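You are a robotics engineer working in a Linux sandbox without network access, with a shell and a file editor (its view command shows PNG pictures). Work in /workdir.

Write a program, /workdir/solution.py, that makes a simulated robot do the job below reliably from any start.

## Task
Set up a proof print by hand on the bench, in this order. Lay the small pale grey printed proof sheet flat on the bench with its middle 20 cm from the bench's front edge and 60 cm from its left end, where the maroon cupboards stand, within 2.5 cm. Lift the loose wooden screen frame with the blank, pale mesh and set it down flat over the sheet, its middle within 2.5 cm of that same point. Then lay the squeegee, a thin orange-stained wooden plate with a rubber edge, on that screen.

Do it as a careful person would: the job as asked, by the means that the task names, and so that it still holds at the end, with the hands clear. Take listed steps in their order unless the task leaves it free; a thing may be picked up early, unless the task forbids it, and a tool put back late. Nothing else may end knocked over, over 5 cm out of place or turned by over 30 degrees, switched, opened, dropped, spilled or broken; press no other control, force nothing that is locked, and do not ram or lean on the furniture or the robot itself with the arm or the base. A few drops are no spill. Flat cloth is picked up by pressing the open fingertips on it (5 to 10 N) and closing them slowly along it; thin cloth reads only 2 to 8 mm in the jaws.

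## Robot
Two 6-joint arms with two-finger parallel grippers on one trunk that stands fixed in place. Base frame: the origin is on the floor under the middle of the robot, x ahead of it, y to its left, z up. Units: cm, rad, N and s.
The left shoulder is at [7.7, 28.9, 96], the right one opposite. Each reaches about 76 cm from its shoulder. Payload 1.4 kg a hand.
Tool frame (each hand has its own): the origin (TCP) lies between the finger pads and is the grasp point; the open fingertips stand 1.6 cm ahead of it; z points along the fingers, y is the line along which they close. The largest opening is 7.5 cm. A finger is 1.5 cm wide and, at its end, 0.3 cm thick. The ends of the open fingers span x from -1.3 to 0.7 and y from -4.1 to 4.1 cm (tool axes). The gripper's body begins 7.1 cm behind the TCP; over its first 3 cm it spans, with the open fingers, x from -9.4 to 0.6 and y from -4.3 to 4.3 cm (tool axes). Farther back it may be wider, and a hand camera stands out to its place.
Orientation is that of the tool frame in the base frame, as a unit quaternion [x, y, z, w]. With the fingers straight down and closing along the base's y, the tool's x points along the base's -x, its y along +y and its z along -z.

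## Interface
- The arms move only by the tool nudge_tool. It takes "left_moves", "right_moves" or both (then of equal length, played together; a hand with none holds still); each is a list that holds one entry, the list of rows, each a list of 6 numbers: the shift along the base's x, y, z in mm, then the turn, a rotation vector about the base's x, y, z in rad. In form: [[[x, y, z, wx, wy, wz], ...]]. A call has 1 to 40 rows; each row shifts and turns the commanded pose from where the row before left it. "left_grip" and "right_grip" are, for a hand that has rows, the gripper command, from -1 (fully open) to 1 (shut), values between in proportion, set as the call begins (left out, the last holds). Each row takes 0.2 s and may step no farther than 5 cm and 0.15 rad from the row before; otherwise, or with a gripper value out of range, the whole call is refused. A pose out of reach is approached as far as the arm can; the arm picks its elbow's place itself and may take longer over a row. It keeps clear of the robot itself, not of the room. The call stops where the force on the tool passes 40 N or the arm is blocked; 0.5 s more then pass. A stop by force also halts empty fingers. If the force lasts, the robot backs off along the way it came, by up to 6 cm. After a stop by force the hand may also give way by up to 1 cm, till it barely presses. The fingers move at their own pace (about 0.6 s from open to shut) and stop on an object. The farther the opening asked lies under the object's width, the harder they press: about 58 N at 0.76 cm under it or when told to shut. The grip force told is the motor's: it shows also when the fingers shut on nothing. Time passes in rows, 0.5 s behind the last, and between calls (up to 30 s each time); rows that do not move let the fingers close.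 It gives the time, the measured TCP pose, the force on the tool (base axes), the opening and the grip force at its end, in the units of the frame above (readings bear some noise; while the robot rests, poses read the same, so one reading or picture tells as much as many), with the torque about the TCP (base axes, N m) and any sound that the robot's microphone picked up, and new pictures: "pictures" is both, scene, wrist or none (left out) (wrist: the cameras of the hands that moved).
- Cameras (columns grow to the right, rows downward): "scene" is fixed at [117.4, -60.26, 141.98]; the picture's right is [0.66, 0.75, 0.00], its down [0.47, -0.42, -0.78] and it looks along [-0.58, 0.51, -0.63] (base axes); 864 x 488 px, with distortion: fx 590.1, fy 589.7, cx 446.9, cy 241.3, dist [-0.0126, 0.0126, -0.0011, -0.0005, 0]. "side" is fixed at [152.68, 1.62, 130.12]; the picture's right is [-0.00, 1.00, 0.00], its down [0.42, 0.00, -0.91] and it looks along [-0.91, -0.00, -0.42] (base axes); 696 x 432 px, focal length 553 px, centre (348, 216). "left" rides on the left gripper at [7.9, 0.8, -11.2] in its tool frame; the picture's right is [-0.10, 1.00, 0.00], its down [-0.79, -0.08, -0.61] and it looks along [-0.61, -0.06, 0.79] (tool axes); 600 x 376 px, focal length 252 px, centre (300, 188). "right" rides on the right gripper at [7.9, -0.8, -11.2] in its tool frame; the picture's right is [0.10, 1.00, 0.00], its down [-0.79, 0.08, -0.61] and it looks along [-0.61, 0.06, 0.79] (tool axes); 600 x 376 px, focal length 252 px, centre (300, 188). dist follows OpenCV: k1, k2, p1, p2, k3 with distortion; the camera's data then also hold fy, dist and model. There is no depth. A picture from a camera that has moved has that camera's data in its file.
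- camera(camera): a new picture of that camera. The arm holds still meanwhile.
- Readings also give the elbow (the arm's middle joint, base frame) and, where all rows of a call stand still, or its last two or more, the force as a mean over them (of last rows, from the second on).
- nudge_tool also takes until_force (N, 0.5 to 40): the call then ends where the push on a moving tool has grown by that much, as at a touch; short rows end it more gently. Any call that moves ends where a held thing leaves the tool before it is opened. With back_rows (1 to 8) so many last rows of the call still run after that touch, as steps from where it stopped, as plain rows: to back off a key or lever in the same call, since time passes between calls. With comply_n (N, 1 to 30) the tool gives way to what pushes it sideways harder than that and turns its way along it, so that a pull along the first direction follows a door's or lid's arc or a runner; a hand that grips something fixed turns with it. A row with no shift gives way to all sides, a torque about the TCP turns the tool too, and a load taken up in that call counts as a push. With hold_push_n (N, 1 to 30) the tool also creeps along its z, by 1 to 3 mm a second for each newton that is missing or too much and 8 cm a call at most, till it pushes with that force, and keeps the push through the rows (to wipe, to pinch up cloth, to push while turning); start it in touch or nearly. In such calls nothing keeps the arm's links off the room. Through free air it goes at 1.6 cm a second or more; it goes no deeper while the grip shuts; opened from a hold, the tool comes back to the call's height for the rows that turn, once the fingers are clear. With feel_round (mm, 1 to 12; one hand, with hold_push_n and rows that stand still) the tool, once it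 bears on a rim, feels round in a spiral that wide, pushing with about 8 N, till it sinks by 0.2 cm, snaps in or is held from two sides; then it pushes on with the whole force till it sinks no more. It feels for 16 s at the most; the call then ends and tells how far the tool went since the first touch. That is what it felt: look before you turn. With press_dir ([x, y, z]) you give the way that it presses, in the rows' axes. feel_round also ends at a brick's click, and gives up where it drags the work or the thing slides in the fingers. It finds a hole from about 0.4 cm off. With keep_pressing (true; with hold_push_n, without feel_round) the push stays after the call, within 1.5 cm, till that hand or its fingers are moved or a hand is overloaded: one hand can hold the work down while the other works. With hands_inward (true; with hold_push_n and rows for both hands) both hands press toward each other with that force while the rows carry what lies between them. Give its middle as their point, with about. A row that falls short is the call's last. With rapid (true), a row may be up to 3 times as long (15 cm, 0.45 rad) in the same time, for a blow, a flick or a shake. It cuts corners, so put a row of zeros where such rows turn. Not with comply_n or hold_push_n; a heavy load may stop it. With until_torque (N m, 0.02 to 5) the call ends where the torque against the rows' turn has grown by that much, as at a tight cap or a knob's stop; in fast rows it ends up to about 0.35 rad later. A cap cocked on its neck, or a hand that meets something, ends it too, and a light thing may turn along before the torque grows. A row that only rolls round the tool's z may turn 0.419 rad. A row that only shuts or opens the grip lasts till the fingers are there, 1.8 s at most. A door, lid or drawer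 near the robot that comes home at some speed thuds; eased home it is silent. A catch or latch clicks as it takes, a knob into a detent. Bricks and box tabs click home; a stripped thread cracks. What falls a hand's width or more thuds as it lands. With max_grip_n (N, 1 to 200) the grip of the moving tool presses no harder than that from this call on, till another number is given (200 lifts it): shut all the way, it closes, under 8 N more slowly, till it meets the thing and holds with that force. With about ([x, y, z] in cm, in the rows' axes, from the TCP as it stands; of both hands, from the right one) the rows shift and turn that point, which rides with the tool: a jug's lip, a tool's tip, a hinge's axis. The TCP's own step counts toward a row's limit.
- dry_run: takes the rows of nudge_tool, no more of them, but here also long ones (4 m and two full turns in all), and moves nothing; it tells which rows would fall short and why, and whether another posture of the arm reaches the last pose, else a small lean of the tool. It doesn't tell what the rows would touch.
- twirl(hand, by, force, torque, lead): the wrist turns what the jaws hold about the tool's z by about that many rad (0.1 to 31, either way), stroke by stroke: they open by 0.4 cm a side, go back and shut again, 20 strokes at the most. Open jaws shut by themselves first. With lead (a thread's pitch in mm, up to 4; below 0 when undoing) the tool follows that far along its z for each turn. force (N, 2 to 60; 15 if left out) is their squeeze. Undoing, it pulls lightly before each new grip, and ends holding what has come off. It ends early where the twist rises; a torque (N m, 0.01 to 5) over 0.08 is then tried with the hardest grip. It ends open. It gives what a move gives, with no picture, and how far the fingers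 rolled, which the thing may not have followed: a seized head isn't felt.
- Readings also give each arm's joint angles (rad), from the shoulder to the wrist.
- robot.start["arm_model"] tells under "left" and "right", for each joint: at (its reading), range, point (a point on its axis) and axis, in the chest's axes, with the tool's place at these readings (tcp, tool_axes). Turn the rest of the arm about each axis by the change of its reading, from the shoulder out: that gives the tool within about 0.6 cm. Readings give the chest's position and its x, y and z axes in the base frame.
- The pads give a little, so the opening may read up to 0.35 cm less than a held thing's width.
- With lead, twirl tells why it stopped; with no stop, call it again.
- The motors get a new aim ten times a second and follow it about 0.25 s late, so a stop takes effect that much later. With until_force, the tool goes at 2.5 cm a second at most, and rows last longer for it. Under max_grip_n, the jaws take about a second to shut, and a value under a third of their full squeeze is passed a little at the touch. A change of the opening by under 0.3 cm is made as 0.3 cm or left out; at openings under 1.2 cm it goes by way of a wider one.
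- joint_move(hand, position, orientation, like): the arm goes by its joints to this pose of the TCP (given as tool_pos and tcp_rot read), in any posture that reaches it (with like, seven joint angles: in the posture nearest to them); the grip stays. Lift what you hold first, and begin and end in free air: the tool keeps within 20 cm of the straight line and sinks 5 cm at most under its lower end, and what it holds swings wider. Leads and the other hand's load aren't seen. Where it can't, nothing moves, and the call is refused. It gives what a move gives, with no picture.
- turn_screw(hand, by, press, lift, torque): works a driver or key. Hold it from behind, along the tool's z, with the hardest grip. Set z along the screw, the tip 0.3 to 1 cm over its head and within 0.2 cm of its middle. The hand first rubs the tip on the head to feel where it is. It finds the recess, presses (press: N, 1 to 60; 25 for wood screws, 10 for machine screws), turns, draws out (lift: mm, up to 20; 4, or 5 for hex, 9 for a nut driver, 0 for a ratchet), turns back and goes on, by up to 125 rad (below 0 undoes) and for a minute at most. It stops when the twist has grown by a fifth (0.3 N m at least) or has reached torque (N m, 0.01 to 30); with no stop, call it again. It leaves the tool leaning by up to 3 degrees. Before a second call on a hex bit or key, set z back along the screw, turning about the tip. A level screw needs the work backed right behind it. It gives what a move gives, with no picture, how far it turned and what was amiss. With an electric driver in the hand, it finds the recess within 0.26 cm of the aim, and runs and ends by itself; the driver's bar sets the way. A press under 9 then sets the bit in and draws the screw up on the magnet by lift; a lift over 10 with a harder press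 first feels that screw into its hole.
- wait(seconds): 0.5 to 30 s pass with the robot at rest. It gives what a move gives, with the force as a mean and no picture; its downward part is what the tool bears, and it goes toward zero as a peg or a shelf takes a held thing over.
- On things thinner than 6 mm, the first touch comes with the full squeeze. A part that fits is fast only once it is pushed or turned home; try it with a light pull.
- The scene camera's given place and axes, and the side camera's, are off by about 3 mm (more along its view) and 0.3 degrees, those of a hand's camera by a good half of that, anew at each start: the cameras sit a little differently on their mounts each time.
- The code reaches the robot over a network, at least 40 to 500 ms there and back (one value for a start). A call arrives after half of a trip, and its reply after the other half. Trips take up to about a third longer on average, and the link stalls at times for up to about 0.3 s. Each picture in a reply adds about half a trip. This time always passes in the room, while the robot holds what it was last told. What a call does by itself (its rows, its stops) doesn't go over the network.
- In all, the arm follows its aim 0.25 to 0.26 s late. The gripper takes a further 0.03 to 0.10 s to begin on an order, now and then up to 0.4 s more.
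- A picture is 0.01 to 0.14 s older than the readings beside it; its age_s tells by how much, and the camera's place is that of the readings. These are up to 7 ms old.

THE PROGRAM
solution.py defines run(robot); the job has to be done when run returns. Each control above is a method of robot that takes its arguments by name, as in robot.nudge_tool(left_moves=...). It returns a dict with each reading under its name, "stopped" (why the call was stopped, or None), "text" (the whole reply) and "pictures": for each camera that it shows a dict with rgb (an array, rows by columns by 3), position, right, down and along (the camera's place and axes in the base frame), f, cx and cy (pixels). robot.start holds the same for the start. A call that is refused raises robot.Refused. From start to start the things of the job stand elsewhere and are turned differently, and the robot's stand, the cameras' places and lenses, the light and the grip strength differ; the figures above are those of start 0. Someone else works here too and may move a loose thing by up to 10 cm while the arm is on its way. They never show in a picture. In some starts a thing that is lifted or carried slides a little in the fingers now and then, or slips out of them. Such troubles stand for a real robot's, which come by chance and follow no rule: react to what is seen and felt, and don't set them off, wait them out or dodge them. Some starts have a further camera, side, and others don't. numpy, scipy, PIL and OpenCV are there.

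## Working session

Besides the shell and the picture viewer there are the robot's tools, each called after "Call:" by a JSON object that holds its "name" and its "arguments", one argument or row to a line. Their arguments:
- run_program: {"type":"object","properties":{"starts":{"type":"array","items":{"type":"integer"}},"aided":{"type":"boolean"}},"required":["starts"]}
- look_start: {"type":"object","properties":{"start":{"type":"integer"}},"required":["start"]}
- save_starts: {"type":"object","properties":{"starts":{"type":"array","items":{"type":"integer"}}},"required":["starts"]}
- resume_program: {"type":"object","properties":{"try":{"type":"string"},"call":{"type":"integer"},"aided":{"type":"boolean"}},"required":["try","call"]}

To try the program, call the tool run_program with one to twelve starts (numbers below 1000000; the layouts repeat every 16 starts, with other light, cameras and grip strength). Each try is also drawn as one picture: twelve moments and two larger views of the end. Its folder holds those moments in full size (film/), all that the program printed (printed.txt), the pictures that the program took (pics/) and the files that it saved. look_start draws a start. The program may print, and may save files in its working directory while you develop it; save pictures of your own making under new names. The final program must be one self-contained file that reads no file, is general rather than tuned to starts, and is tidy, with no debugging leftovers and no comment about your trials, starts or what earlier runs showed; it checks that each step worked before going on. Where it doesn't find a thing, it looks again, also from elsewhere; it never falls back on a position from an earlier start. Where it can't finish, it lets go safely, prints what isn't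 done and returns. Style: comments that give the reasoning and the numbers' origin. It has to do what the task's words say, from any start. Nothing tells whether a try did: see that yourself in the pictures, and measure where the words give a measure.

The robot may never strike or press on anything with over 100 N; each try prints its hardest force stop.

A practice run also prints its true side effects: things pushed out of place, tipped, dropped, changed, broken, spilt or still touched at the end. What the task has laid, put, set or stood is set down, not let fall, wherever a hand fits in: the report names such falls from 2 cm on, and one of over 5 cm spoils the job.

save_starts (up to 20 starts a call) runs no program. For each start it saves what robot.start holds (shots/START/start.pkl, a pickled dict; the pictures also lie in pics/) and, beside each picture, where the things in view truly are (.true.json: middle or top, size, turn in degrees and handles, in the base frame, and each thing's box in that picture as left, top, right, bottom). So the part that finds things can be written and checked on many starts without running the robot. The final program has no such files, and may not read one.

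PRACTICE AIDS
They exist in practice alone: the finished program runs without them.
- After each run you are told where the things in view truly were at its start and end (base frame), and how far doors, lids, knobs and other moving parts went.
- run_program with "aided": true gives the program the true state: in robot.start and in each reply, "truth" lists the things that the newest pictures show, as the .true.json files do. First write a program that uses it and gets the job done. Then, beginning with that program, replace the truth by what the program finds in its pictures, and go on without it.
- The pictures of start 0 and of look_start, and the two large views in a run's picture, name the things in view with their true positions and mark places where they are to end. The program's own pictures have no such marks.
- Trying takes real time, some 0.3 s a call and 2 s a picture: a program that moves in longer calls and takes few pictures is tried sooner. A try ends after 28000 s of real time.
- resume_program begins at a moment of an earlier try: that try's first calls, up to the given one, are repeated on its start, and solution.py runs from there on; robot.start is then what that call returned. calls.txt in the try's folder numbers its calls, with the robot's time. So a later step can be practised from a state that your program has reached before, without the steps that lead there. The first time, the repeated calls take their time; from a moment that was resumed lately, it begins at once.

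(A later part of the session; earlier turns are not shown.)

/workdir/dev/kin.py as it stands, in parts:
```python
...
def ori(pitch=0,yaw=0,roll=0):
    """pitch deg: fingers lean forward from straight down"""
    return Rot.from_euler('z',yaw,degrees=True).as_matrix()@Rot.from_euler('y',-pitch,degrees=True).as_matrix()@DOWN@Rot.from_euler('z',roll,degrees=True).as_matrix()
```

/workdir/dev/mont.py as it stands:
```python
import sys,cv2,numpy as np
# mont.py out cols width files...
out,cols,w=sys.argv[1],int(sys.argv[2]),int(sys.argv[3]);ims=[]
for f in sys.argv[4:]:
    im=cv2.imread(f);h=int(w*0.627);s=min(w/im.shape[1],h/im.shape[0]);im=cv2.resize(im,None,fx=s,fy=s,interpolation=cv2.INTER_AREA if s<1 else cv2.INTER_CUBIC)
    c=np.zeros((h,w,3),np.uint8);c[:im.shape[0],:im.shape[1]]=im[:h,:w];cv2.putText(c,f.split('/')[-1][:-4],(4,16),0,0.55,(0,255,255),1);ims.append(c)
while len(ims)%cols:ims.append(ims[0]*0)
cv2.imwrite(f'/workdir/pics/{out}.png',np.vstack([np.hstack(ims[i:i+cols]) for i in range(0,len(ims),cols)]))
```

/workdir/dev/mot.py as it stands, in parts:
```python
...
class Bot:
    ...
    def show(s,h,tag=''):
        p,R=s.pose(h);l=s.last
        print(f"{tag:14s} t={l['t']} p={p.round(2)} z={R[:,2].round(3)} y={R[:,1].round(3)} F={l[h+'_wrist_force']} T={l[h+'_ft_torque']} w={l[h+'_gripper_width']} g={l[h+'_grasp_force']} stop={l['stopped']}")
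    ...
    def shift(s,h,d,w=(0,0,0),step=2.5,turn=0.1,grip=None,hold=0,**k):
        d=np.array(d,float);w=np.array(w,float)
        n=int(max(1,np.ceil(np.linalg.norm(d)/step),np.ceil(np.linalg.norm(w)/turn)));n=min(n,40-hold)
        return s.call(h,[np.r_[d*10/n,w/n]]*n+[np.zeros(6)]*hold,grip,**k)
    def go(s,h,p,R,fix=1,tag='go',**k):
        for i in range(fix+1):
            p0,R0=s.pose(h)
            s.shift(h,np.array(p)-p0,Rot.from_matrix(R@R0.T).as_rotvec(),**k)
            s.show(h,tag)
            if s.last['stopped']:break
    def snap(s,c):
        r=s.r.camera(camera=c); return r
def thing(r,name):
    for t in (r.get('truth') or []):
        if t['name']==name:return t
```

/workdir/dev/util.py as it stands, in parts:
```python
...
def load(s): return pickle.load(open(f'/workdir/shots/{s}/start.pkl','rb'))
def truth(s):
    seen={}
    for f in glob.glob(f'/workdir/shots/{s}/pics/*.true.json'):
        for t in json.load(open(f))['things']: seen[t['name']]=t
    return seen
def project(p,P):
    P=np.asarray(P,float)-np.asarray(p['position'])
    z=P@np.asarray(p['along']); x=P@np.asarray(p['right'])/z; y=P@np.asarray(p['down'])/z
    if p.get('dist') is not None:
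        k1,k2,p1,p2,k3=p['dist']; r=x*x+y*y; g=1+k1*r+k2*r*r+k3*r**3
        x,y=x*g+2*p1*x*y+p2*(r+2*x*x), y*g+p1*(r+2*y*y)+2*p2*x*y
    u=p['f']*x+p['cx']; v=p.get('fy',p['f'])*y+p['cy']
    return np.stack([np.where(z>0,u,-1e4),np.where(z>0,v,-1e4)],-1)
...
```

```bash
cd /workdir; head -c 1800 runs/005_start4/printed.txt; cd runs/005_start4/pics; ls *left.png; python3 /workdir/dev/mont.py a 4 450 $(ls *left.png | tail -8)
```

```text
go             t=125.0 p=[50.97 44.82 87.47] z=[ 0.267  0.009 -0.964] y=[-0.007  1.     0.007] F=[-10.4, -3.5, -0.5] T=[0.0, -0.04, 0.04] w=2.98 g=0.1 stop=None
go             t=126.1 p=[50.85 45.01 86.88] z=[ 0.258  0.004 -0.966] y=[-0.001  1.     0.004] F=[-5.0, -2.3, -0.1] T=[0.03, 0.01, 0.05] w=2.98 g=0.0 stop=None
go             t=127.6 p=[51.12 45.12 83.61] z=[ 0.266  0.002 -0.964] y=[-0.002  1.     0.002] F=[5.6, 1.7, 1.0] T=[0.03, 0.1, 0.03] w=2.98 g=0.1 stop=None
touch          t=129.6 p=[50.84 45.05 83.46] z=[ 0.258 -0.004 -0.966] y=[-0.001  1.    -0.004] F=[-3.6, -1.6, -1.0] T=[0.02, 0.01, -0.01] w=2.98 g=0.1 stop=stopped in row 2 (left hand): the force on the tool changed by as much as was asked; the commanded pose now lies on the row's line, as far along as the tool got
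t: 129.6
left_tool_pos: [50.84, 45.05, 83.46]
left_tcp_rot: [-0.001, 0.992, -0.002, 0.13]
left_wrist_force: [-3.6, -1.6, -1.0]
left_ft_torque: [0.02, 0.01, -0.01]
left_gripper_width: 2.98
left_grasp_f
drag           t=133.2 p=[49.13 45.06 82.74] z=[ 0.242 -0.007 -0.97 ] y=[-0.003  1.    -0.008] F=[5.9, 2.9, -1.2] T=[0.03, 0.05, 0.06] w=2.98 g=0.0 stop=None
    {'centre': [50.9, 45.0, 79.8], 'yaw': -90.0, 'tilt': 0, 'foot_top_z': [79.0, 80.7]} [53.0, 46.0, 77.0]
up             t=135.5 p=[49.1 45.1 86.4] z=[ 0.238 -0.007 -0.971] y=[-0.003  1.    -0.008] F=[-0.6, -0.9, -2.6] T=[0.05, 0.0, 0.04] w=2.98 g=0.0 stop=None
    {'centre': [50.9, 45.0, 79.8], 'yaw': -90.0, 'tilt': 0, 'foot_top_z': [79.0, 80.7]} [53.0, 46.0, 77.0]
go             t=139.2 p=[42.54 45.13 88.67] z=[ 0.705  0.01  -0.709] y=[-0.501  0.714 -0.489] F=[3.1, 2.7, -2.7] T=[0.03, -0.01, -0.07] w=2.98 g=0.1 stop=None
go             t=141.9 p=[42.69 45.05 82.67] z=[ 0.931  0.015 -0.364] y=[-0.364  0.005 -0.931] F=[0.3, 0.4, 4.3] T=[0110_left.png
113_left.png
123_left.png
126_left.png
130_left.png
140_left.png
143_left.png
```

View /workdir/pics/a.png

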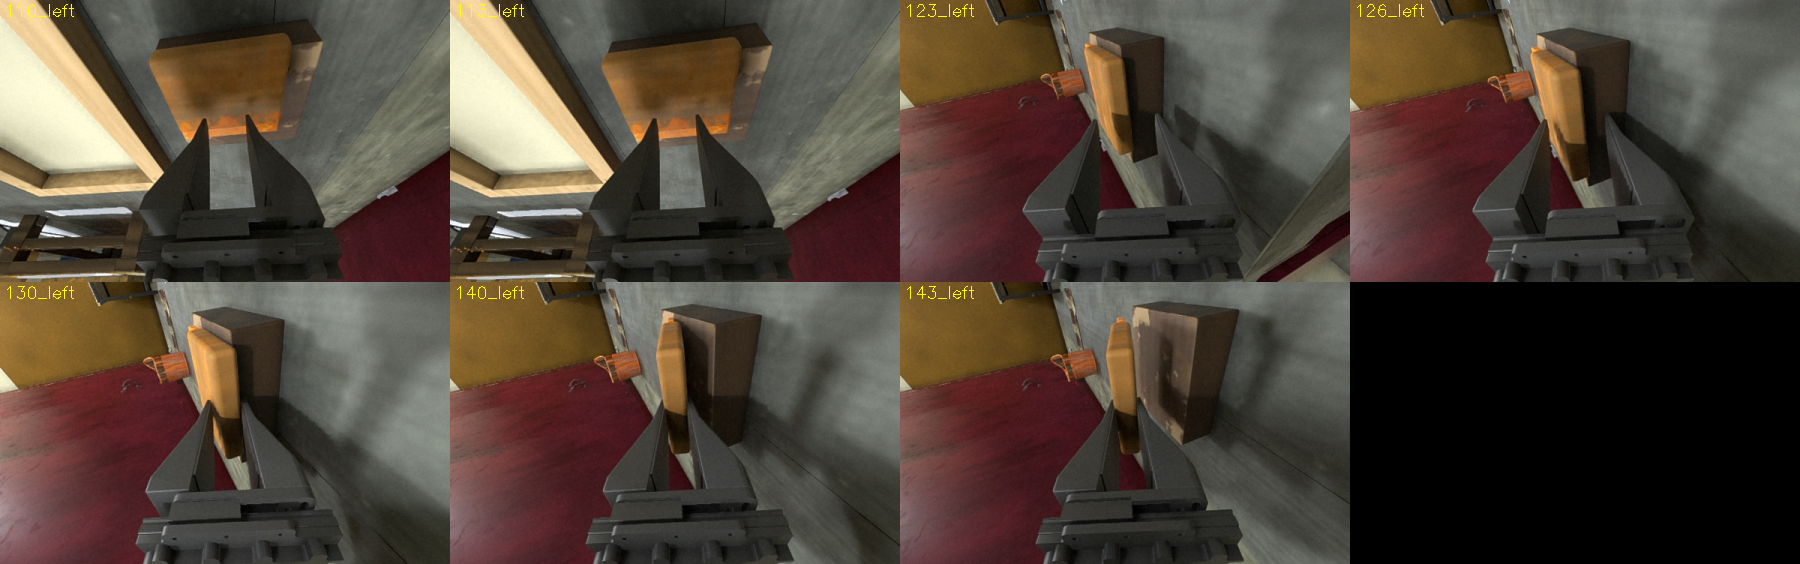

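```bash
cd /workdir; cat > dev/e4.py <<'E'
def tr(b,name,c='scene'):
    r=b.snap(c); t=thing(r,name); print('   ',{k:v for k,v in (t or {}).items() if k not in('box','name','size')},(thing(r,'wooden offcut') or {}).get('centre')); return t
def run(robot):
    np.set_printoptions(suppress=True,linewidth=200)
    b=Bot(robot); b.last=robot.wait(seconds=0.5)
    S='stained squeegee'
    sq=np.array([50.9,45,79.8])
    b.go('left',sq+[-0.5,0,7],ori(15),fix=1,grip=0.2)
    b.go('left',sq+[-0.5,0,3.6],ori(15),fix=0)
    b.shift('left',[0,0,0],hold=11,hold_push_n=3,press_dir=[0,0,-1]);b.show('left','touch'); print(b.last['text'][-300:],b.last['left_mean force']); b.snap('left')
    b.shift('left',[-1.4,0,0],step=0.2,hold=2,hold_push_n=3,press_dir=[0,0,-1]);b.show('left','drag'); tr(b,S)
    b.shift('left',[0,0,4],step=1);b.show('left','up'); t=tr(b,S)
    back=t['centre'][0]-4.45
    R=ori(66,0,-90)
    b.go('left',[back-4,45,88],ori(45,0,-45),fix=0)
    b.go('left',[back-4,45,82],R,fix=0,grip=-0.2)
    b.go('left',[back-3,45,81],R,fix=1); b.snap('left')
    b.go('left',[back+0.5,45,79.9],R,fix=1,step=0.5); b.snap('left'); tr(b,S,'side')
    b.shift('left',[0,0,0],hold=6,grip=1,max_grip_n=10); b.show('left','shut');  tr(b,S,'side')
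    b.shift('left',[0,0,4],step=0.3); b.show('left','lift'); tr(b,S,'side')
    b.shift('left',[0,0,0],hold=3,grip=1,max_grip_n=200); b.show('left','shut'); b.snap('left')
    b.go('left',[back,45,85],R,fix=0,step=1); t=tr(b,S,'side')
    b.go('left',[50.5,20,85],R,fix=1,step=1.5); t=tr(b,S,'side'); b.snap('left')
    for z in [80.5,79.8,79.3,78.8,78.3]:
        b.go('left',[50.5,20,z],R,fix=0,step=.5); t=tr(b,S,'side')
    b.snap('left')
    for w in [2.5,3.3,4.1]:
        b.shift('left',[0,0,0],hold=2,grip=1-w/3.75); b.show('left','open'); tr(b,S,'side')
    b.snap('left')
    for i in range(4):
        b.shift('left',[-1,0,0],step=.3); b.show('left','back'); tr(b,S,'side')
    b.shift('left',[-2,0,8]); b.snap('left');tr(b,S)
E
cat dev/kin.py dev/mot.py dev/e4.py > solution.py
```

```text
(no output)
```

Call:
{"name": "resume_program", "arguments": {
  "try": "004_start4",
  "call": 81,
  "aided": true
}}

```text
start 4: the program ran to its end; ended at 202 s after 60 calls; force stops 0; side effects: none; picture: runs/006_start4/film.png
truly, at the start (base frame, cm): proof sheet middle [45.0, 31.0, 75.1], its own corners [[37.5, 34.5, 75.0], [38.6, 25.8, 75.0], [52.5, 27.5, 75.0], [51.4, 36.2, 75.0]], 100% lying open; front bench strip top [47.5, 17.0, 75.0], turned -90.0 degrees; blank spare screen middle [60.3, -11.6, 76.6], turned 0.0 degrees; stained squeegee middle [50.9, 45.0, 79.8], turned -90.0 degrees; rubber band middle [58.2, -42.5, 75.2]; rubber band middle [59.9, -45.1, 75.1]; wooden offcut middle [53.0, 46.0, 77.0], turned -90.0 degrees; rubber band middle [55.0, -51.9, 75.2]
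truly, at the end (base frame, cm): front bench strip top [47.5, 17.0, 75.0], turned -90.0 degrees; blank spare screen middle [53.0, 21.2, 76.6], turned -2.0 degrees; stained squeegee middle [53.6, 20.0, 76.1], turned -93.0 degrees; wooden offcut middle [53.4, 46.0, 77.0], turned -90.0 degrees; left bench drawer middle [52.5, 28.5, 59.6], slid to 0.0 (shut 0.0, open 32.0); rubber band middle [58.2, -42.5, 75.2]; rubber band middle [55.0, -51.9, 75.2]; rubber band middle [59.9, -45.1, 75.1]; rubber band middle [56.1, -52.9, 75.2]; rubber band middle [57.1, -52.7, 75.1]; red jar lid middle [65.8, -50.2, 84.5], turned -90.0 degrees; cardboard disc middle [53.8, -59.6, 75.1], turned -90.0 degrees
truly, parts that move: left bench drawer slides from 0 (shut) to 320 (open) mm: 0 at the start, 0 to 0 on the way, 0 at the end
          t=178.2 p=[50.64 19.99 79.03] z=[ 0.919  0.001 -0.394] y=[-0.394 -0.004 -0.919] F=[-1.0, -0.3, 3.6] T=[0.06, 0.06, -0.06] w=1.63 g=51.9 stop=None
    {'centre': [54.3, 20.0, 77.3], 'yaw': -93.0, 'tilt': 23, 'foot_top_z': [74.7, 79.9]} [53.4, 46.0, 77.0]
go             t=180.2 p=[50.7  19.98 78.89] z=[ 0.922 -0.003 -0.387] y=[-0.387 -0.009 -0.922] F=[-2.4, 0.2, 5.7] T=[0.07, 0.07, 0.02] w=1.63 g=51.7 stop=None
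    {'centre': [54.4, 20.0, 77.2], 'yaw': -93.0, 'tilt': 23, 'foot_top_z': [74.7, 79.7]} [53.4, 46.0, 77.0]
open           t=183.5 p=[50.7  19.95 78.93] z=[ 0.922 -0.004 -0.386] y=[-0.386 -0.007 -0.922] F=[0.1, -0.7, -0.5] T=[-0.02, -0.08, -0.01] w=2.54 g=0.2 stop=None
    {'centre': [54.3, 20.0, 77.0], 'yaw': -93.0, 'tilt': 20, 'foot_top_z': [74.7, 79.3]} [53.4, 46.0, 77.0]
open           t=185.9 p=[50.71 19.99 78.92] z=[ 0.922 -0.004 -0.386] y=[-0.386 -0.007 -0.922] F=[-0.2, 0.0, 1.1] T=[-0.02, -0.06, 0.0] w=3.34 g=0.1 stop=None
    {'centre': [54.3, 20.0, 76.9], 'yaw': -93.0, 'tilt': 17, 'foot_top_z': [74.8, 79.0]} [53.4, 46.0, 77.0]
open           t=188.0 p=[50.7  19.96 78.92] z=[ 0.922 -0.003 -0.387] y=[-0.387 -0.009 -0.922] F=[0.7, -0.3, 0.1] T=[0.0, -0.06, 0.01] w=4.14 g=0.3 stop=None
    {'centre': [54.2, 20.0, 76.7], 'yaw': -93.0, 'tilt': 13, 'foot_top_z': [74.9, 78.6]} [53.4, 46.0, 77.0]
back           t=190.9 p=[49.87 20.05 78.56] z=[ 0.918 -0.004 -0.397] y=[-0.397 -0.006 -0.918] F=[1.0, -0.2, 0.3] T=[-0.01, 0.08, 0.02] w=4.14 g=0.2 stop=None
    {'centre': [54.0, 20.0, 76.5], 'yaw': -93.0, 'tilt': 8, 'foot_top_z': [75.0, 78.0]} [53.4, 46.0, 77.0]
back           t=193.2 p=[48.89 20.11 78.58] z=[ 0.918 -0.004 -0.397] y=[-0.397 -0.004 -0.918] F=[0.4, 0.2, 1.2] T=[0.0, 0.09, -0.06] w=4.14 g=0.2 stop=None
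    {'centre': [53.9, 20.0, 76.4], 'yaw': -93.0, 'tilt': 5, 'foot_top_z': [75.1, 77.6]} [53.4, 46.0, 77.0]
back           t=195.6 p=[47.97 20.04 78.79] z=[ 0.922 -0.006 -0.387] y=[-0.387 -0.004 -0.922] F=[1.7, 1.1, 0.7] T=[0.07, 0.12, -0.04] w=4.14 g=0.1 stop=None
    {'centre': [53.8, 20.0, 76.1], 'yaw': -93.0, 'tilt': 0, 'foot_top_z': [75.2, 76.9]} [53.4, 46.0, 77.0]
back           t=197.9 p=[47.15 20.04 79.16] z=[ 0.927 -0.003 -0.375] y=[-0.375 -0.007 -0.927] F=[1.6, 0.8, 1.1] T=[0.1, 0.24, -0.05] w=4.14 g=0.0 stop=None
    {'centre': [53.6, 20.0, 76.1], 'yaw': -93.0, 'tilt': 0, 'foot_top_z': [75.2, 76.9]} [53.4, 46.0, 77.0]
    {'centre': [53.6, 20.0, 76.1], 'yaw': -93.0, 'tilt': 0, 'foot_top_z': [75.2, 76.9]} [53.4, 46.0, 77.0]
```

```bash
cd /workdir; head -n 42 runs/006_start4/printed.txt | cut -c1-200 | sed 's/ y=\[[^]]*\]//; s/ T=\[[^]]*\]//'; cd runs/006_start4/pics; python3 /workdir/dev/mont.py a 4 450 $(ls *left.png | tail -8)
```

```text
go             t=125.0 p=[50.48 44.87 87.45] z=[ 0.271  0.009 -0.962] F=[-10.2, -3.5, -0.3] w=2.98 g=0.1 stop=None
go             t=126.1 p=[50.43 45.01 86.94] z=[ 0.26   0.004 -0.966] F=[-10.2, -4.4, -1.1] w=2.98 g=0.0 stop=None
go             t=127.4 p=[50.59 45.11 83.57] z=[ 0.262  0.006 -0.965] F=[1.9, 1.0, 1.8] w=2.98 g=0.1 stop=None
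touch          t=130.7 p=[50.57 45.14 82.37] z=[ 0.264  0.006 -0.965] F=[2.4, 0.5, 5.6] w=2.98 g=0.1 stop=None
asp_force: 0.2
right_joint angles: [-0.082, -0.023, 0.0, 1.854, 1.307, 1.567, -0.08]
right_elbow: [7.41, -30.11, 122.38]
left joints allow a turn about the tool's z of: [1.745, -2.443]
chest position: [-0.01, -0.01, 96.01]
chest axes: [[1.0, 0.0, 0.0001], [0.0, 1.0, 0.0001], [-0.0001, -0.0001, 1.0]] [1.75, 0.37, 4.58]
drag           t=134.0 p=[50.44 45.21 82.36] z=[ 0.306  0.008 -0.952] F=[4.0, 0.2, 6.9] w=2.98 g=0.0 stop=None
    {'centre': [50.9, 45.0, 79.8], 'yaw': -90.0, 'tilt': 0, 'foot_top_z': [79.0, 80.7]} [53.0, 46.0, 77.0]
up             t=136.3 p=[48.63 44.72 83.77] z=[ 0.232 -0.018 -0.972] F=[-0.6, 0.0, -2.9] w=2.98 g=0.1 stop=None
    {'centre': [50.6, 44.9, 79.8], 'yaw': -92.0, 'tilt': 0, 'foot_top_z': [79.0, 80.7]} [53.0, 46.0, 77.0]
go             t=139.9 p=[42.48 45.43 88.49] z=[ 0.702  0.019 -0.712] F=[4.2, 2.6, 0.0] w=2.98 g=0.0 stop=None
go             t=142.6 p=[42.09 45.06 82.57] z=[ 0.915  0.01  -0.402] F=[0.3, 1.3, 2.8] w=4.48 g=0.1 stop=None
go             t=143.7 p=[42.89 45.06 80.93] z=[ 0.912  0.002 -0.411] F=[-2.1, -0.9, 4.6] w=4.48 g=0.0 stop=None
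go             t=144.8 p=[43.21 45.16 81.11] z=[ 0.916  0.    -0.401] F=[-2.0, -0.2, 3.2] w=4.48 g=0.1 stop=None
go             t=147.9 p=[46.66 44.67 79.85] z=[ 0.917 -0.006 -0.398] F=[-0.4, 0.7, -0.9] w=4.48 g=0.1 stop=None
go             t=149.1 p=[46.56 44.69 79.51] z=[ 0.91  -0.004 -0.414] F=[-0.5, -1.5, -1.0] w=4.48 g=0.0 stop=None
    {'centre': [50.6, 44.9, 79.8], 'yaw': -92.0, 'tilt': 0, 'foot_top_z': [79.0, 80.7]} [53.0, 46.0, 77.0]
shut           t=154.0 p=[46.88 44.82 80.23] z=[ 0.922 -0.005 -0.388] F=[-1.1, -0.6, 0.4] w=2.45 g=12.4 stop=None
    {'centre': [50.7, 44.8, 79.9], 'yaw': -92.0, 'tilt': 1, 'foot_top_z': [79.0, 80.8]} [53.3, 46.0, 77.0]
lift           t=158.3 p=[46.74 44.92 83.09] z=[ 0.904 -0.002 -0.427] F=[3.5, 2.5, -5.8] w=1.7 g=10.0 stop=None
    {'centre': [50.3, 44.9, 81.2], 'yaw': -92.0, 'tilt': 25, 'foot_top_z': [78.5, 83.9]} [53.4, 46.0, 77.0]
shut           t=160.6 p=[46.7  44.96 83.06] z=[ 0.905 -0.001 -0.425] F=[1.2, 0.8, -2.3] w=1.63 g=52.0 stop=None
go             t=162.7 p=[46.21 45.03 84.77] z=[ 0.908  0.005 -0.419] F=[2.6, 1.1, -4.2] w=1.63 g=52.2 stop=None
    {'centre': [49.9, 44.9, 83.0], 'yaw': -93.0, 'tilt': 25, 'foot_top_z': [80.3, 85.6]} [53.4, 46.0, 77.0]
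go             t=167.6 p=[50.24 20.1  85.48] z=[ 0.917 -0.002 -0.399] F=[-3.6, 2.2, 2.4] w=1.63 g=52.3 stop=None
go             t=168.8 p=[50.32 20.01 84.8 ] z=[ 0.911  0.005 -0.413] F=[-4.7, 0.7, 5.3] w=1.63 g=52.0 stop=None
    {'centre': [53.9, 20.2, 83.0], 'yaw': -93.0, 'tilt': 24, 'foot_top_z': [80.3, 85.7]} [53.4, 46.0, 77.0]
go             t=172.7 p=[50.43 20.01 80.33] z=[ 0.91   0.    -0.414] F=[-1.5, -0.2, 3.8] w=1.63 g=52.5 stop=None
    {'centre': [54.0, 20.0, 78.5], 'yaw': -93.0, 'tilt': 25, 'foot_top_z': [75.8, 81.2]} [53.4, 46.0, 77.0]
go             t=174.6 p=[50.6  19.96 79.74] z=[ 0.913 -0.002 -0.409] F=[-2.2, 0.1, 3.1] w=1.63 g=52.3 stop=None
    {'centre': [54.2, 20.0, 78.0], 'yaw': -93.0, 'tilt': 24, 'foot_top_z': [75.3, 80.6]} [53.4, 46.0, 77.0]
go             t=176.3 p=[50.51 19.87 79.49] z=[ 0.915 -0.    -0.403] F=[-0.7, 1.0, 4.7] w=1.63 g=52.0 stop=None
    {'centre': [54.2, 20.0, 77.7], 'yaw': -93.0, 'tilt': 24, 'foot_top_z': [75.1, 80.3]} [53.4, 46.0, 77.0]
go             t=178.2 p=[50.64 19.99 79.03] z=[ 0.919  0.001 -0.394] F=[-1.0, -0.3, 3.6] w=1.63 g=51.9 stop=None
    {'centre': [54.3, 20.0, 77.3], 'yaw': -93.0, 'tilt': 23, 'foot_top_z': [74.7, 79.9]} [53.4, 46.0, 77.0]
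go             t=180.2 p=[50.7  19.98 78.89] z=[ 0.922 -0.003 -0.387] F=[-2.4, 0.2, 5.7] w=1.63 g=51.7 stop=None
    {'centre': [54.4, 20.0, 77.2], 'yaw': -93.0, 'tilt': 23, 'foot_top_z': [74.7, 79.7]} [53.4, 46.0, 77.0]
open           t=183.5 p=[50.7  19.95 78.93] z=[ 0.922 -0.004 -0.386] F=[0.1, -0.7, -0.5] w=2.54 g=0.2 stop=None
```

View /workdir/pics/a.png

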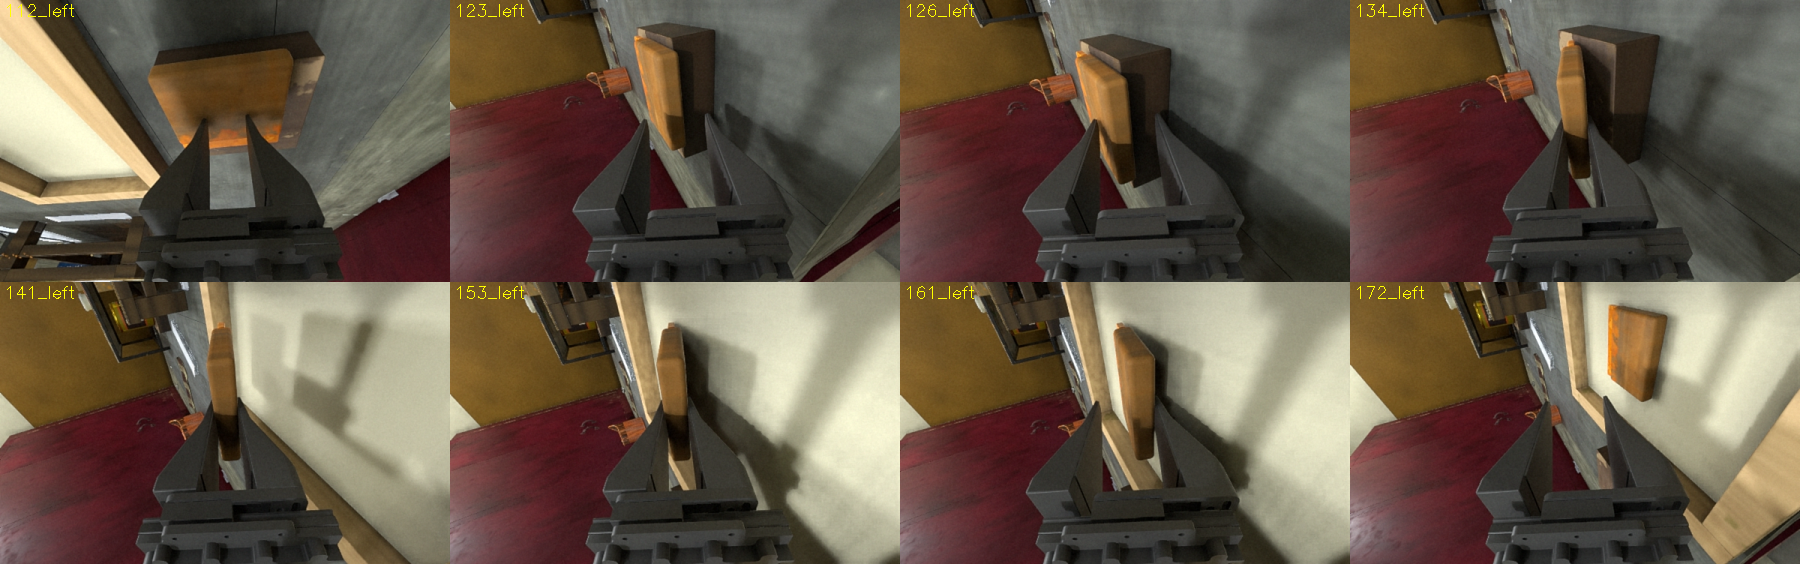

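```bash
cd /workdir; cat > dev/e5.py <<'E'
def tr(b,name,c='side'):
    r=b.snap(c); t=thing(r,name); print('   ',t['centre'],t['yaw'],t['tilt'],(thing(r,'wooden offcut') or {}).get('centre')); return t
def run(robot):
    np.set_printoptions(suppress=True,linewidth=200)
    b=Bot(robot); b.last=robot.wait(seconds=0.5)
    S='stained squeegee'
    sq=np.array([50.9,45,79.8])
    b.go('left',sq+[-0.5,0,7],ori(15),fix=1,grip=0.2)
    b.go('left',sq+[-0.5,0,3.6],ori(15),fix=0)
    b.shift('left',[0,0,0],hold=11,hold_push_n=2,press_dir=[0,0,-1]);b.show('left','touch')
    for i in range(4):
        b.shift('left',[-0.8,0,0],step=0.2,hold=2,hold_push_n=2,press_dir=[0,0,-1]);b.show('left','drag'); tr(b,S)
    b.shift('left',[1.2,0,0],step=.3);b.show('left','unwind'); t=tr(b,S)
    b.shift('left',[0,0,4],step=1);b.show('left','up'); t=tr(b,S)
E
cat dev/kin.py dev/mot.py dev/e5.py > solution.py
```

```text
(no output)
```

Call:
{"name": "resume_program", "arguments": {
  "try": "004_start4",
  "call": 81,
  "aided": true
}}

```text
start 4: the program ran to its end; ended at 146 s after 17 calls; force stops 0; side effects: none; picture: runs/007_start4/film.png
truly, at the start (base frame, cm): proof sheet middle [45.0, 31.0, 75.1], its own corners [[37.5, 34.5, 75.0], [38.6, 25.8, 75.0], [52.5, 27.5, 75.0], [51.4, 36.2, 75.0]], 100% lying open; front bench strip top [47.5, 17.0, 75.0], turned -90.0 degrees; blank spare screen middle [60.3, -11.6, 76.6], turned 0.0 degrees; stained squeegee middle [50.9, 45.0, 79.8], turned -90.0 degrees; rubber band middle [58.2, -42.5, 75.2]; rubber band middle [59.9, -45.1, 75.1]; wooden offcut middle [53.0, 46.0, 77.0], turned -90.0 degrees; rubber band middle [55.0, -51.9, 75.2]
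truly, at the end (base frame, cm): front bench strip top [47.5, 17.0, 75.0], turned -90.0 degrees; blank spare screen middle [53.2, 21.2, 76.6], turned -2.0 degrees; stained squeegee middle [50.7, 45.0, 79.8], turned -90.0 degrees; wooden offcut middle [53.0, 46.0, 77.0], turned -90.0 degrees; left bench drawer middle [52.5, 28.5, 59.6], slid to 0.0 (shut 0.0, open 32.0); rubber band middle [58.2, -42.5, 75.2]; rubber band middle [55.0, -51.9, 75.2]; rubber band middle [59.9, -45.1, 75.1]; rubber band middle [56.1, -52.9, 75.2]; rubber band middle [57.1, -52.7, 75.1]; red jar lid middle [65.8, -50.2, 84.5], turned -90.0 degrees; cardboard disc middle [53.8, -59.6, 75.1], turned -90.0 degrees
truly, parts that move: left bench drawer slides from 0 (shut) to 320 (open) mm: 0 at the start, 0 to 0 on the way, 0 at the end
go             t=125.0 p=[50.48 44.87 87.45] z=[ 0.271  0.009 -0.962] y=[-0.009  1.     0.007] F=[-10.2, -3.5, -0.3] T=[-0.01, 0.01, 0.04] w=2.98 g=0.1 stop=None
go             t=126.1 p=[50.43 45.01 86.94] z=[ 0.26   0.004 -0.966] y=[-0.001  1.     0.004] F=[-10.2, -4.4, -1.1] T=[0.06, -0.03, 0.08] w=2.98 g=0.0 stop=None
go             t=127.4 p=[50.59 45.11 83.57] z=[ 0.262  0.006 -0.965] y=[-0.001  1.     0.006] F=[1.9, 1.0, 1.8] T=[-0.01, 0.09, 0.04] w=2.98 g=0.1 stop=None
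touch          t=130.7 p=[50.56 45.15 82.37] z=[ 0.264  0.006 -0.965] y=[-0.001  1.     0.006] F=[1.9, 0.4, 5.3] T=[-0.04, 0.13, -0.01] w=2.98 g=0.1 stop=None
drag           t=132.8 p=[50.5  45.19 82.38] z=[ 0.285  0.004 -0.959] y=[0.001 1.    0.004] F=[4.4, 2.0, 5.7] T=[-0.06, 0.02, 0.07] w=2.98 g=0.1 stop=None
    [50.9, 45.0, 79.8] -90.0 0 [53.0, 46.0, 77.0]
drag           t=135.6 p=[50.42 45.23 82.36] z=[ 0.31   0.005 -0.951] y=[0.005 1.    0.007] F=[4.2, 0.4, 5.7] T=[-0.06, 0.03, 0.05] w=2.98 g=0.0 stop=None
    [50.9, 45.0, 79.8] -90.0 0 [53.0, 46.0, 77.0]
drag           t=138.3 p=[50.33 45.25 82.35] z=[ 0.337  0.005 -0.941] y=[0.007 1.    0.007] F=[5.6, 0.8, 5.3] T=[-0.1, -0.05, 0.06] w=2.98 g=0.4 stop=None
    [50.9, 45.0, 79.8] -90.0 0 [53.0, 46.0, 77.0]
drag           t=141.0 p=[50.22 45.29 82.34] z=[ 0.364  0.008 -0.932] y=[0.01  1.    0.012] F=[6.2, 0.3, 6.6] T=[-0.08, -0.04, 0.08] w=2.99 g=0.0 stop=None
    [50.9, 45.0, 79.8] -90.0 0 [53.0, 46.0, 77.0]
unwind         t=143.3 p=[50.22 45.19 82.32] z=[ 0.335 -0.002 -0.942] y=[0.012 1.    0.002] F=[-5.3, -2.1, 3.5] T=[-0.01, -0.1, 0.0] w=2.98 g=0.1 stop=None
    [50.9, 45.0, 79.8] -90.0 0 [53.0, 46.0, 77.0]
up             t=145.6 p=[48.11 44.77 83.52] z=[ 0.234 -0.023 -0.972] y=[ 0.009  1.    -0.021] F=[-0.5, -0.6, -2.1] T=[-0.04, -0.12, 0.01] w=2.98 g=0.1 stop=None
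    [50.7, 45.0, 79.8] -90.0 0 [53.0, 46.0, 77.0]
```

```bash
cd /workdir; python3 -c "
import sys;sys.path.insert(0,'dev')
from util import *
np.set_printoptions(precision=2,suppress=True,linewidth=200)
def samp(p,c,hx,hy):
    g=np.array([[c[0]+a*hx,c[1]+b*hy,c[2]] for a in np.linspace(-1,1,9) for b in np.linspace(-1,1,9)])
    uv=project(p,g).round().astype(int);h,w=p['rgb'].shape[:2];ok=(uv[:,0]>=0)&(uv[:,0]<w)&(uv[:,1]>=0)&(uv[:,1]<h)
    return np.median(p['rgb'][uv[ok,1],uv[ok,0]].astype(float),0) if ok.sum()>10 else np.full(3,np.nan)
for s in range(16):
  d=load(s);T=truth(s);t=T['front bench strip']['top']; ex=t[0]-12.5; ey=t[1]+64
  for cam in ['scene','side'] if s%2==0 else ['scene']:
    p=d['pictures'][cam];b=samp(p,[ex+25,ey-55,75],10,10);f=np.array(T['blank spare screen']['centre']);q=np.array(T['stained squeegee']['centre'])
    o={'sheet':samp(p,T['proof sheet']['centre'],4,2),'wood':samp(p,f+[0,11.4,1.6],14,.3),'mesh':samp(p,f+[0,0,-1.4],6,4),'sq':samp(p,q+[-1.5,0,.8],1.5,3),'off':samp(p,q+[6.5,1,-.8],.3,3),'cup':samp(p,[ex+8,ey+1,82],4,0),'plank':samp(p,[ex+10,ey-8,75],6,4)}
    print(s,cam[:2],b.astype(int),' '.join(f'{k} {(v/b)[1]:.1f}/{(v/b)[0]/(v/b)[1]:.2f}/{(v/b)[2]/(v/b)[1]:.2f}' for k,v in o.items()))
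"
python3 -c "
import sys;sys.path.insert(0,'dev')
from util import *
import subprocess
for s in range(16): cv2.imwrite(f'/tmp/s{s}.png',cv2.imread(f'shots/{s}/pics/000_side.png'))
subprocess.run(['python3','dev/mont.py','a','4','420']+[f'/tmp/s{s}.png' for s in range(16)])"
```

```text
0 sc [ 91 106 101] sheet 1.7/0.97/1.09 wood 1.9/1.20/0.79 mesh 2.0/1.05/0.91 sq 1.2/1.45/0.53 off 0.3/1.33/0.79 cup 0.1/4.57/1.78 plank 1.0/1.03/0.91
0 si [88 86 76] sheet 1.8/0.96/1.09 wood 2.1/1.17/0.81 mesh 2.0/1.05/0.91 sq 1.2/1.47/0.54 off 0.9/1.29/0.88 cup 0.2/3.58/1.32 plank 1.0/1.03/0.92
1 sc [66 68 59] sheet 2.2/0.97/1.15 wood 2.0/1.21/0.80 mesh 2.1/1.06/0.94 sq 1.4/1.46/0.60 off 1.1/1.25/0.93 cup 0.2/3.03/1.33 plank 1.1/1.03/0.97
2 sc [86 90 81] sheet 2.0/0.98/1.13 wood 2.1/1.22/0.83 mesh 2.2/1.06/0.95 sq 1.3/1.50/0.57 off 1.0/1.24/0.94 cup 0.3/2.46/1.16 plank 1.1/1.03/0.95
2 si [93 93 72] sheet 1.8/0.96/1.29 wood 1.8/1.18/0.90 mesh 2.0/1.04/1.08 sq 1.1/1.46/0.66 off 0.8/1.25/0.99 cup 0.1/5.56/2.15 plank 1.0/1.02/1.07
3 sc [89 87 73] sheet 2.2/0.96/1.14 wood 1.8/1.21/0.78 mesh 2.2/1.05/0.94 sq 1.2/1.50/0.53 off 0.9/1.29/0.93 cup 0.1/4.80/1.84 plank 1.1/1.02/0.94
4 sc [67 69 65] sheet 2.0/0.93/1.08 wood 2.0/1.18/0.75 mesh 2.4/1.02/0.91 sq 1.4/1.40/0.59 off 1.1/1.18/0.94 cup nan/nan/nan plank 1.1/0.98/0.91
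4 si [76 80 75] sheet 2.1/0.95/1.12 wood 1.9/1.21/0.77 mesh 2.3/1.04/0.93 sq 1.4/1.44/0.58 off 1.0/1.27/0.90 cup 0.1/5.16/2.03 plank 1.2/1.02/0.93
5 sc [97 93 81] sheet 1.9/0.95/1.10 wood 1.8/1.19/0.81 mesh 2.1/1.04/0.92 sq 1.0/1.49/0.51 off 1.0/1.26/0.87 cup 0.2/3.78/1.36 plank 1.1/1.01/0.92
6 sc [80 83 76] sheet 2.4/0.96/1.14 wood 2.0/1.22/0.79 mesh 2.6/1.05/0.94 sq 1.0/1.51/0.51 off 0.7/1.32/0.87 cup 0.1/4.98/1.75 plank 1.1/1.01/0.92
6 si [92 89 79] sheet 2.2/0.90/1.17 wood 1.9/1.12/0.81 mesh 2.3/0.98/0.97 sq 1.1/1.40/0.58 off 0.8/1.20/0.86 cup 0.1/1.07/0.88 plank 1.0/0.99/0.94
7 sc [96 95 81] sheet 2.4/0.95/1.15 wood 2.1/1.18/0.81 mesh 2.6/1.01/0.98 sq 1.0/1.49/0.56 off 0.6/1.30/0.88 cup 0.1/5.04/1.71 plank 1.1/1.01/0.94
8 sc [84 86 75] sheet 2.1/0.96/1.13 wood 2.3/1.18/0.82 mesh 2.2/1.05/0.94 sq 1.2/1.48/0.54 off 1.0/1.27/0.89 cup 0.1/4.91/1.72 plank 1.1/1.01/0.94
8 si [88 87 74] sheet 2.0/0.95/1.14 wood 2.2/1.17/0.81 mesh 2.1/1.04/0.94 sq 1.2/1.48/0.55 off 1.0/1.26/0.88 cup 0.1/4.67/1.71 plank 1.1/1.02/0.92
9 sc [89 85 74] sheet 2.2/0.96/1.12 wood 1.7/1.20/0.77 mesh 2.1/1.04/0.93 sq 1.3/1.47/0.59 off 1.0/1.25/0.92 cup 0.3/2.04/1.05 plank 1.1/1.02/0.93
10 sc [90 85 71] sheet 2.4/0.96/1.15 wood 2.2/1.17/0.83 mesh 2.2/1.04/0.94 sq 1.0/1.51/0.54 off 0.9/1.26/0.88 cup nan/nan/nan plank 1.1/1.01/0.94
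10 si [83 82 70] sheet 2.3/0.95/1.15 wood 2.2/1.16/0.84 mesh 2.1/1.03/0.94 sq 1.1/1.43/0.59 off 0.7/1.28/0.88 cup 0.1/4.72/1.56 plank 1.1/1.00/0.93
11 sc [80 82 75] sheet 2.3/0.97/1.13 wood 1.9/1.20/0.78 mesh 2.1/1.04/0.94 sq 1.0/1.53/0.54 off 0.6/1.32/0.89 cup 0.3/2.01/1.05 plank 1.0/1.01/0.94
12 sc [111 114 102] sheet 1.7/0.95/1.09 wood 1.9/1.15/0.80 mesh 2.0/1.02/0.92 sq 1.2/1.44/0.55 off 0.9/1.29/0.82 cup 0.2/2.44/1.12 plank 1.1/1.00/0.95
12 si [97 99 86] sheet 1.7/0.97/1.11 wood 1.9/1.19/0.80 mesh 2.1/1.05/0.94 sq 1.3/1.44/0.59 off 0.9/1.28/0.90 cup 0.3/2.22/1.07 plank 1.1/1.03/0.93
13 sc [101  96  84] sheet 2.1/0.96/1.11 wood 1.7/1.19/0.77 mesh 1.8/1.04/0.92 sq 0.9/1.47/0.53 off 0.8/1.26/0.86 cup 0.2/2.85/1.23 plank 1.0/1.01/0.90
14 sc [87 89 85] sheet 2.4/0.96/1.10 wood 2.0/1.18/0.80 mesh 2.0/1.03/0.91 sq 1.0/1.49/0.53 off 0.8/1.27/0.84 cup 0.5/1.70/1.05 plank 1.2/1.00/0.93
14 si [118 117 110] sheet 2.2/0.94/1.08 wood 1.9/1.12/0.82 mesh 2.0/1.02/0.91 sq 1.0/1.41/0.57 off 1.3/1.52/0.54 cup 0.2/3.29/1.40 plank 1.2/0.98/0.97
15 sc [78 81 73] sheet 1.8/0.97/1.12 wood 1.9/1.20/0.78 mesh 2.2/1.05/0.94 sq 1.0/1.54/0.50 off 0.8/1.28/0.91 cup 0.1/3.63/1.39 plank 1.0/1.01/0.93
```

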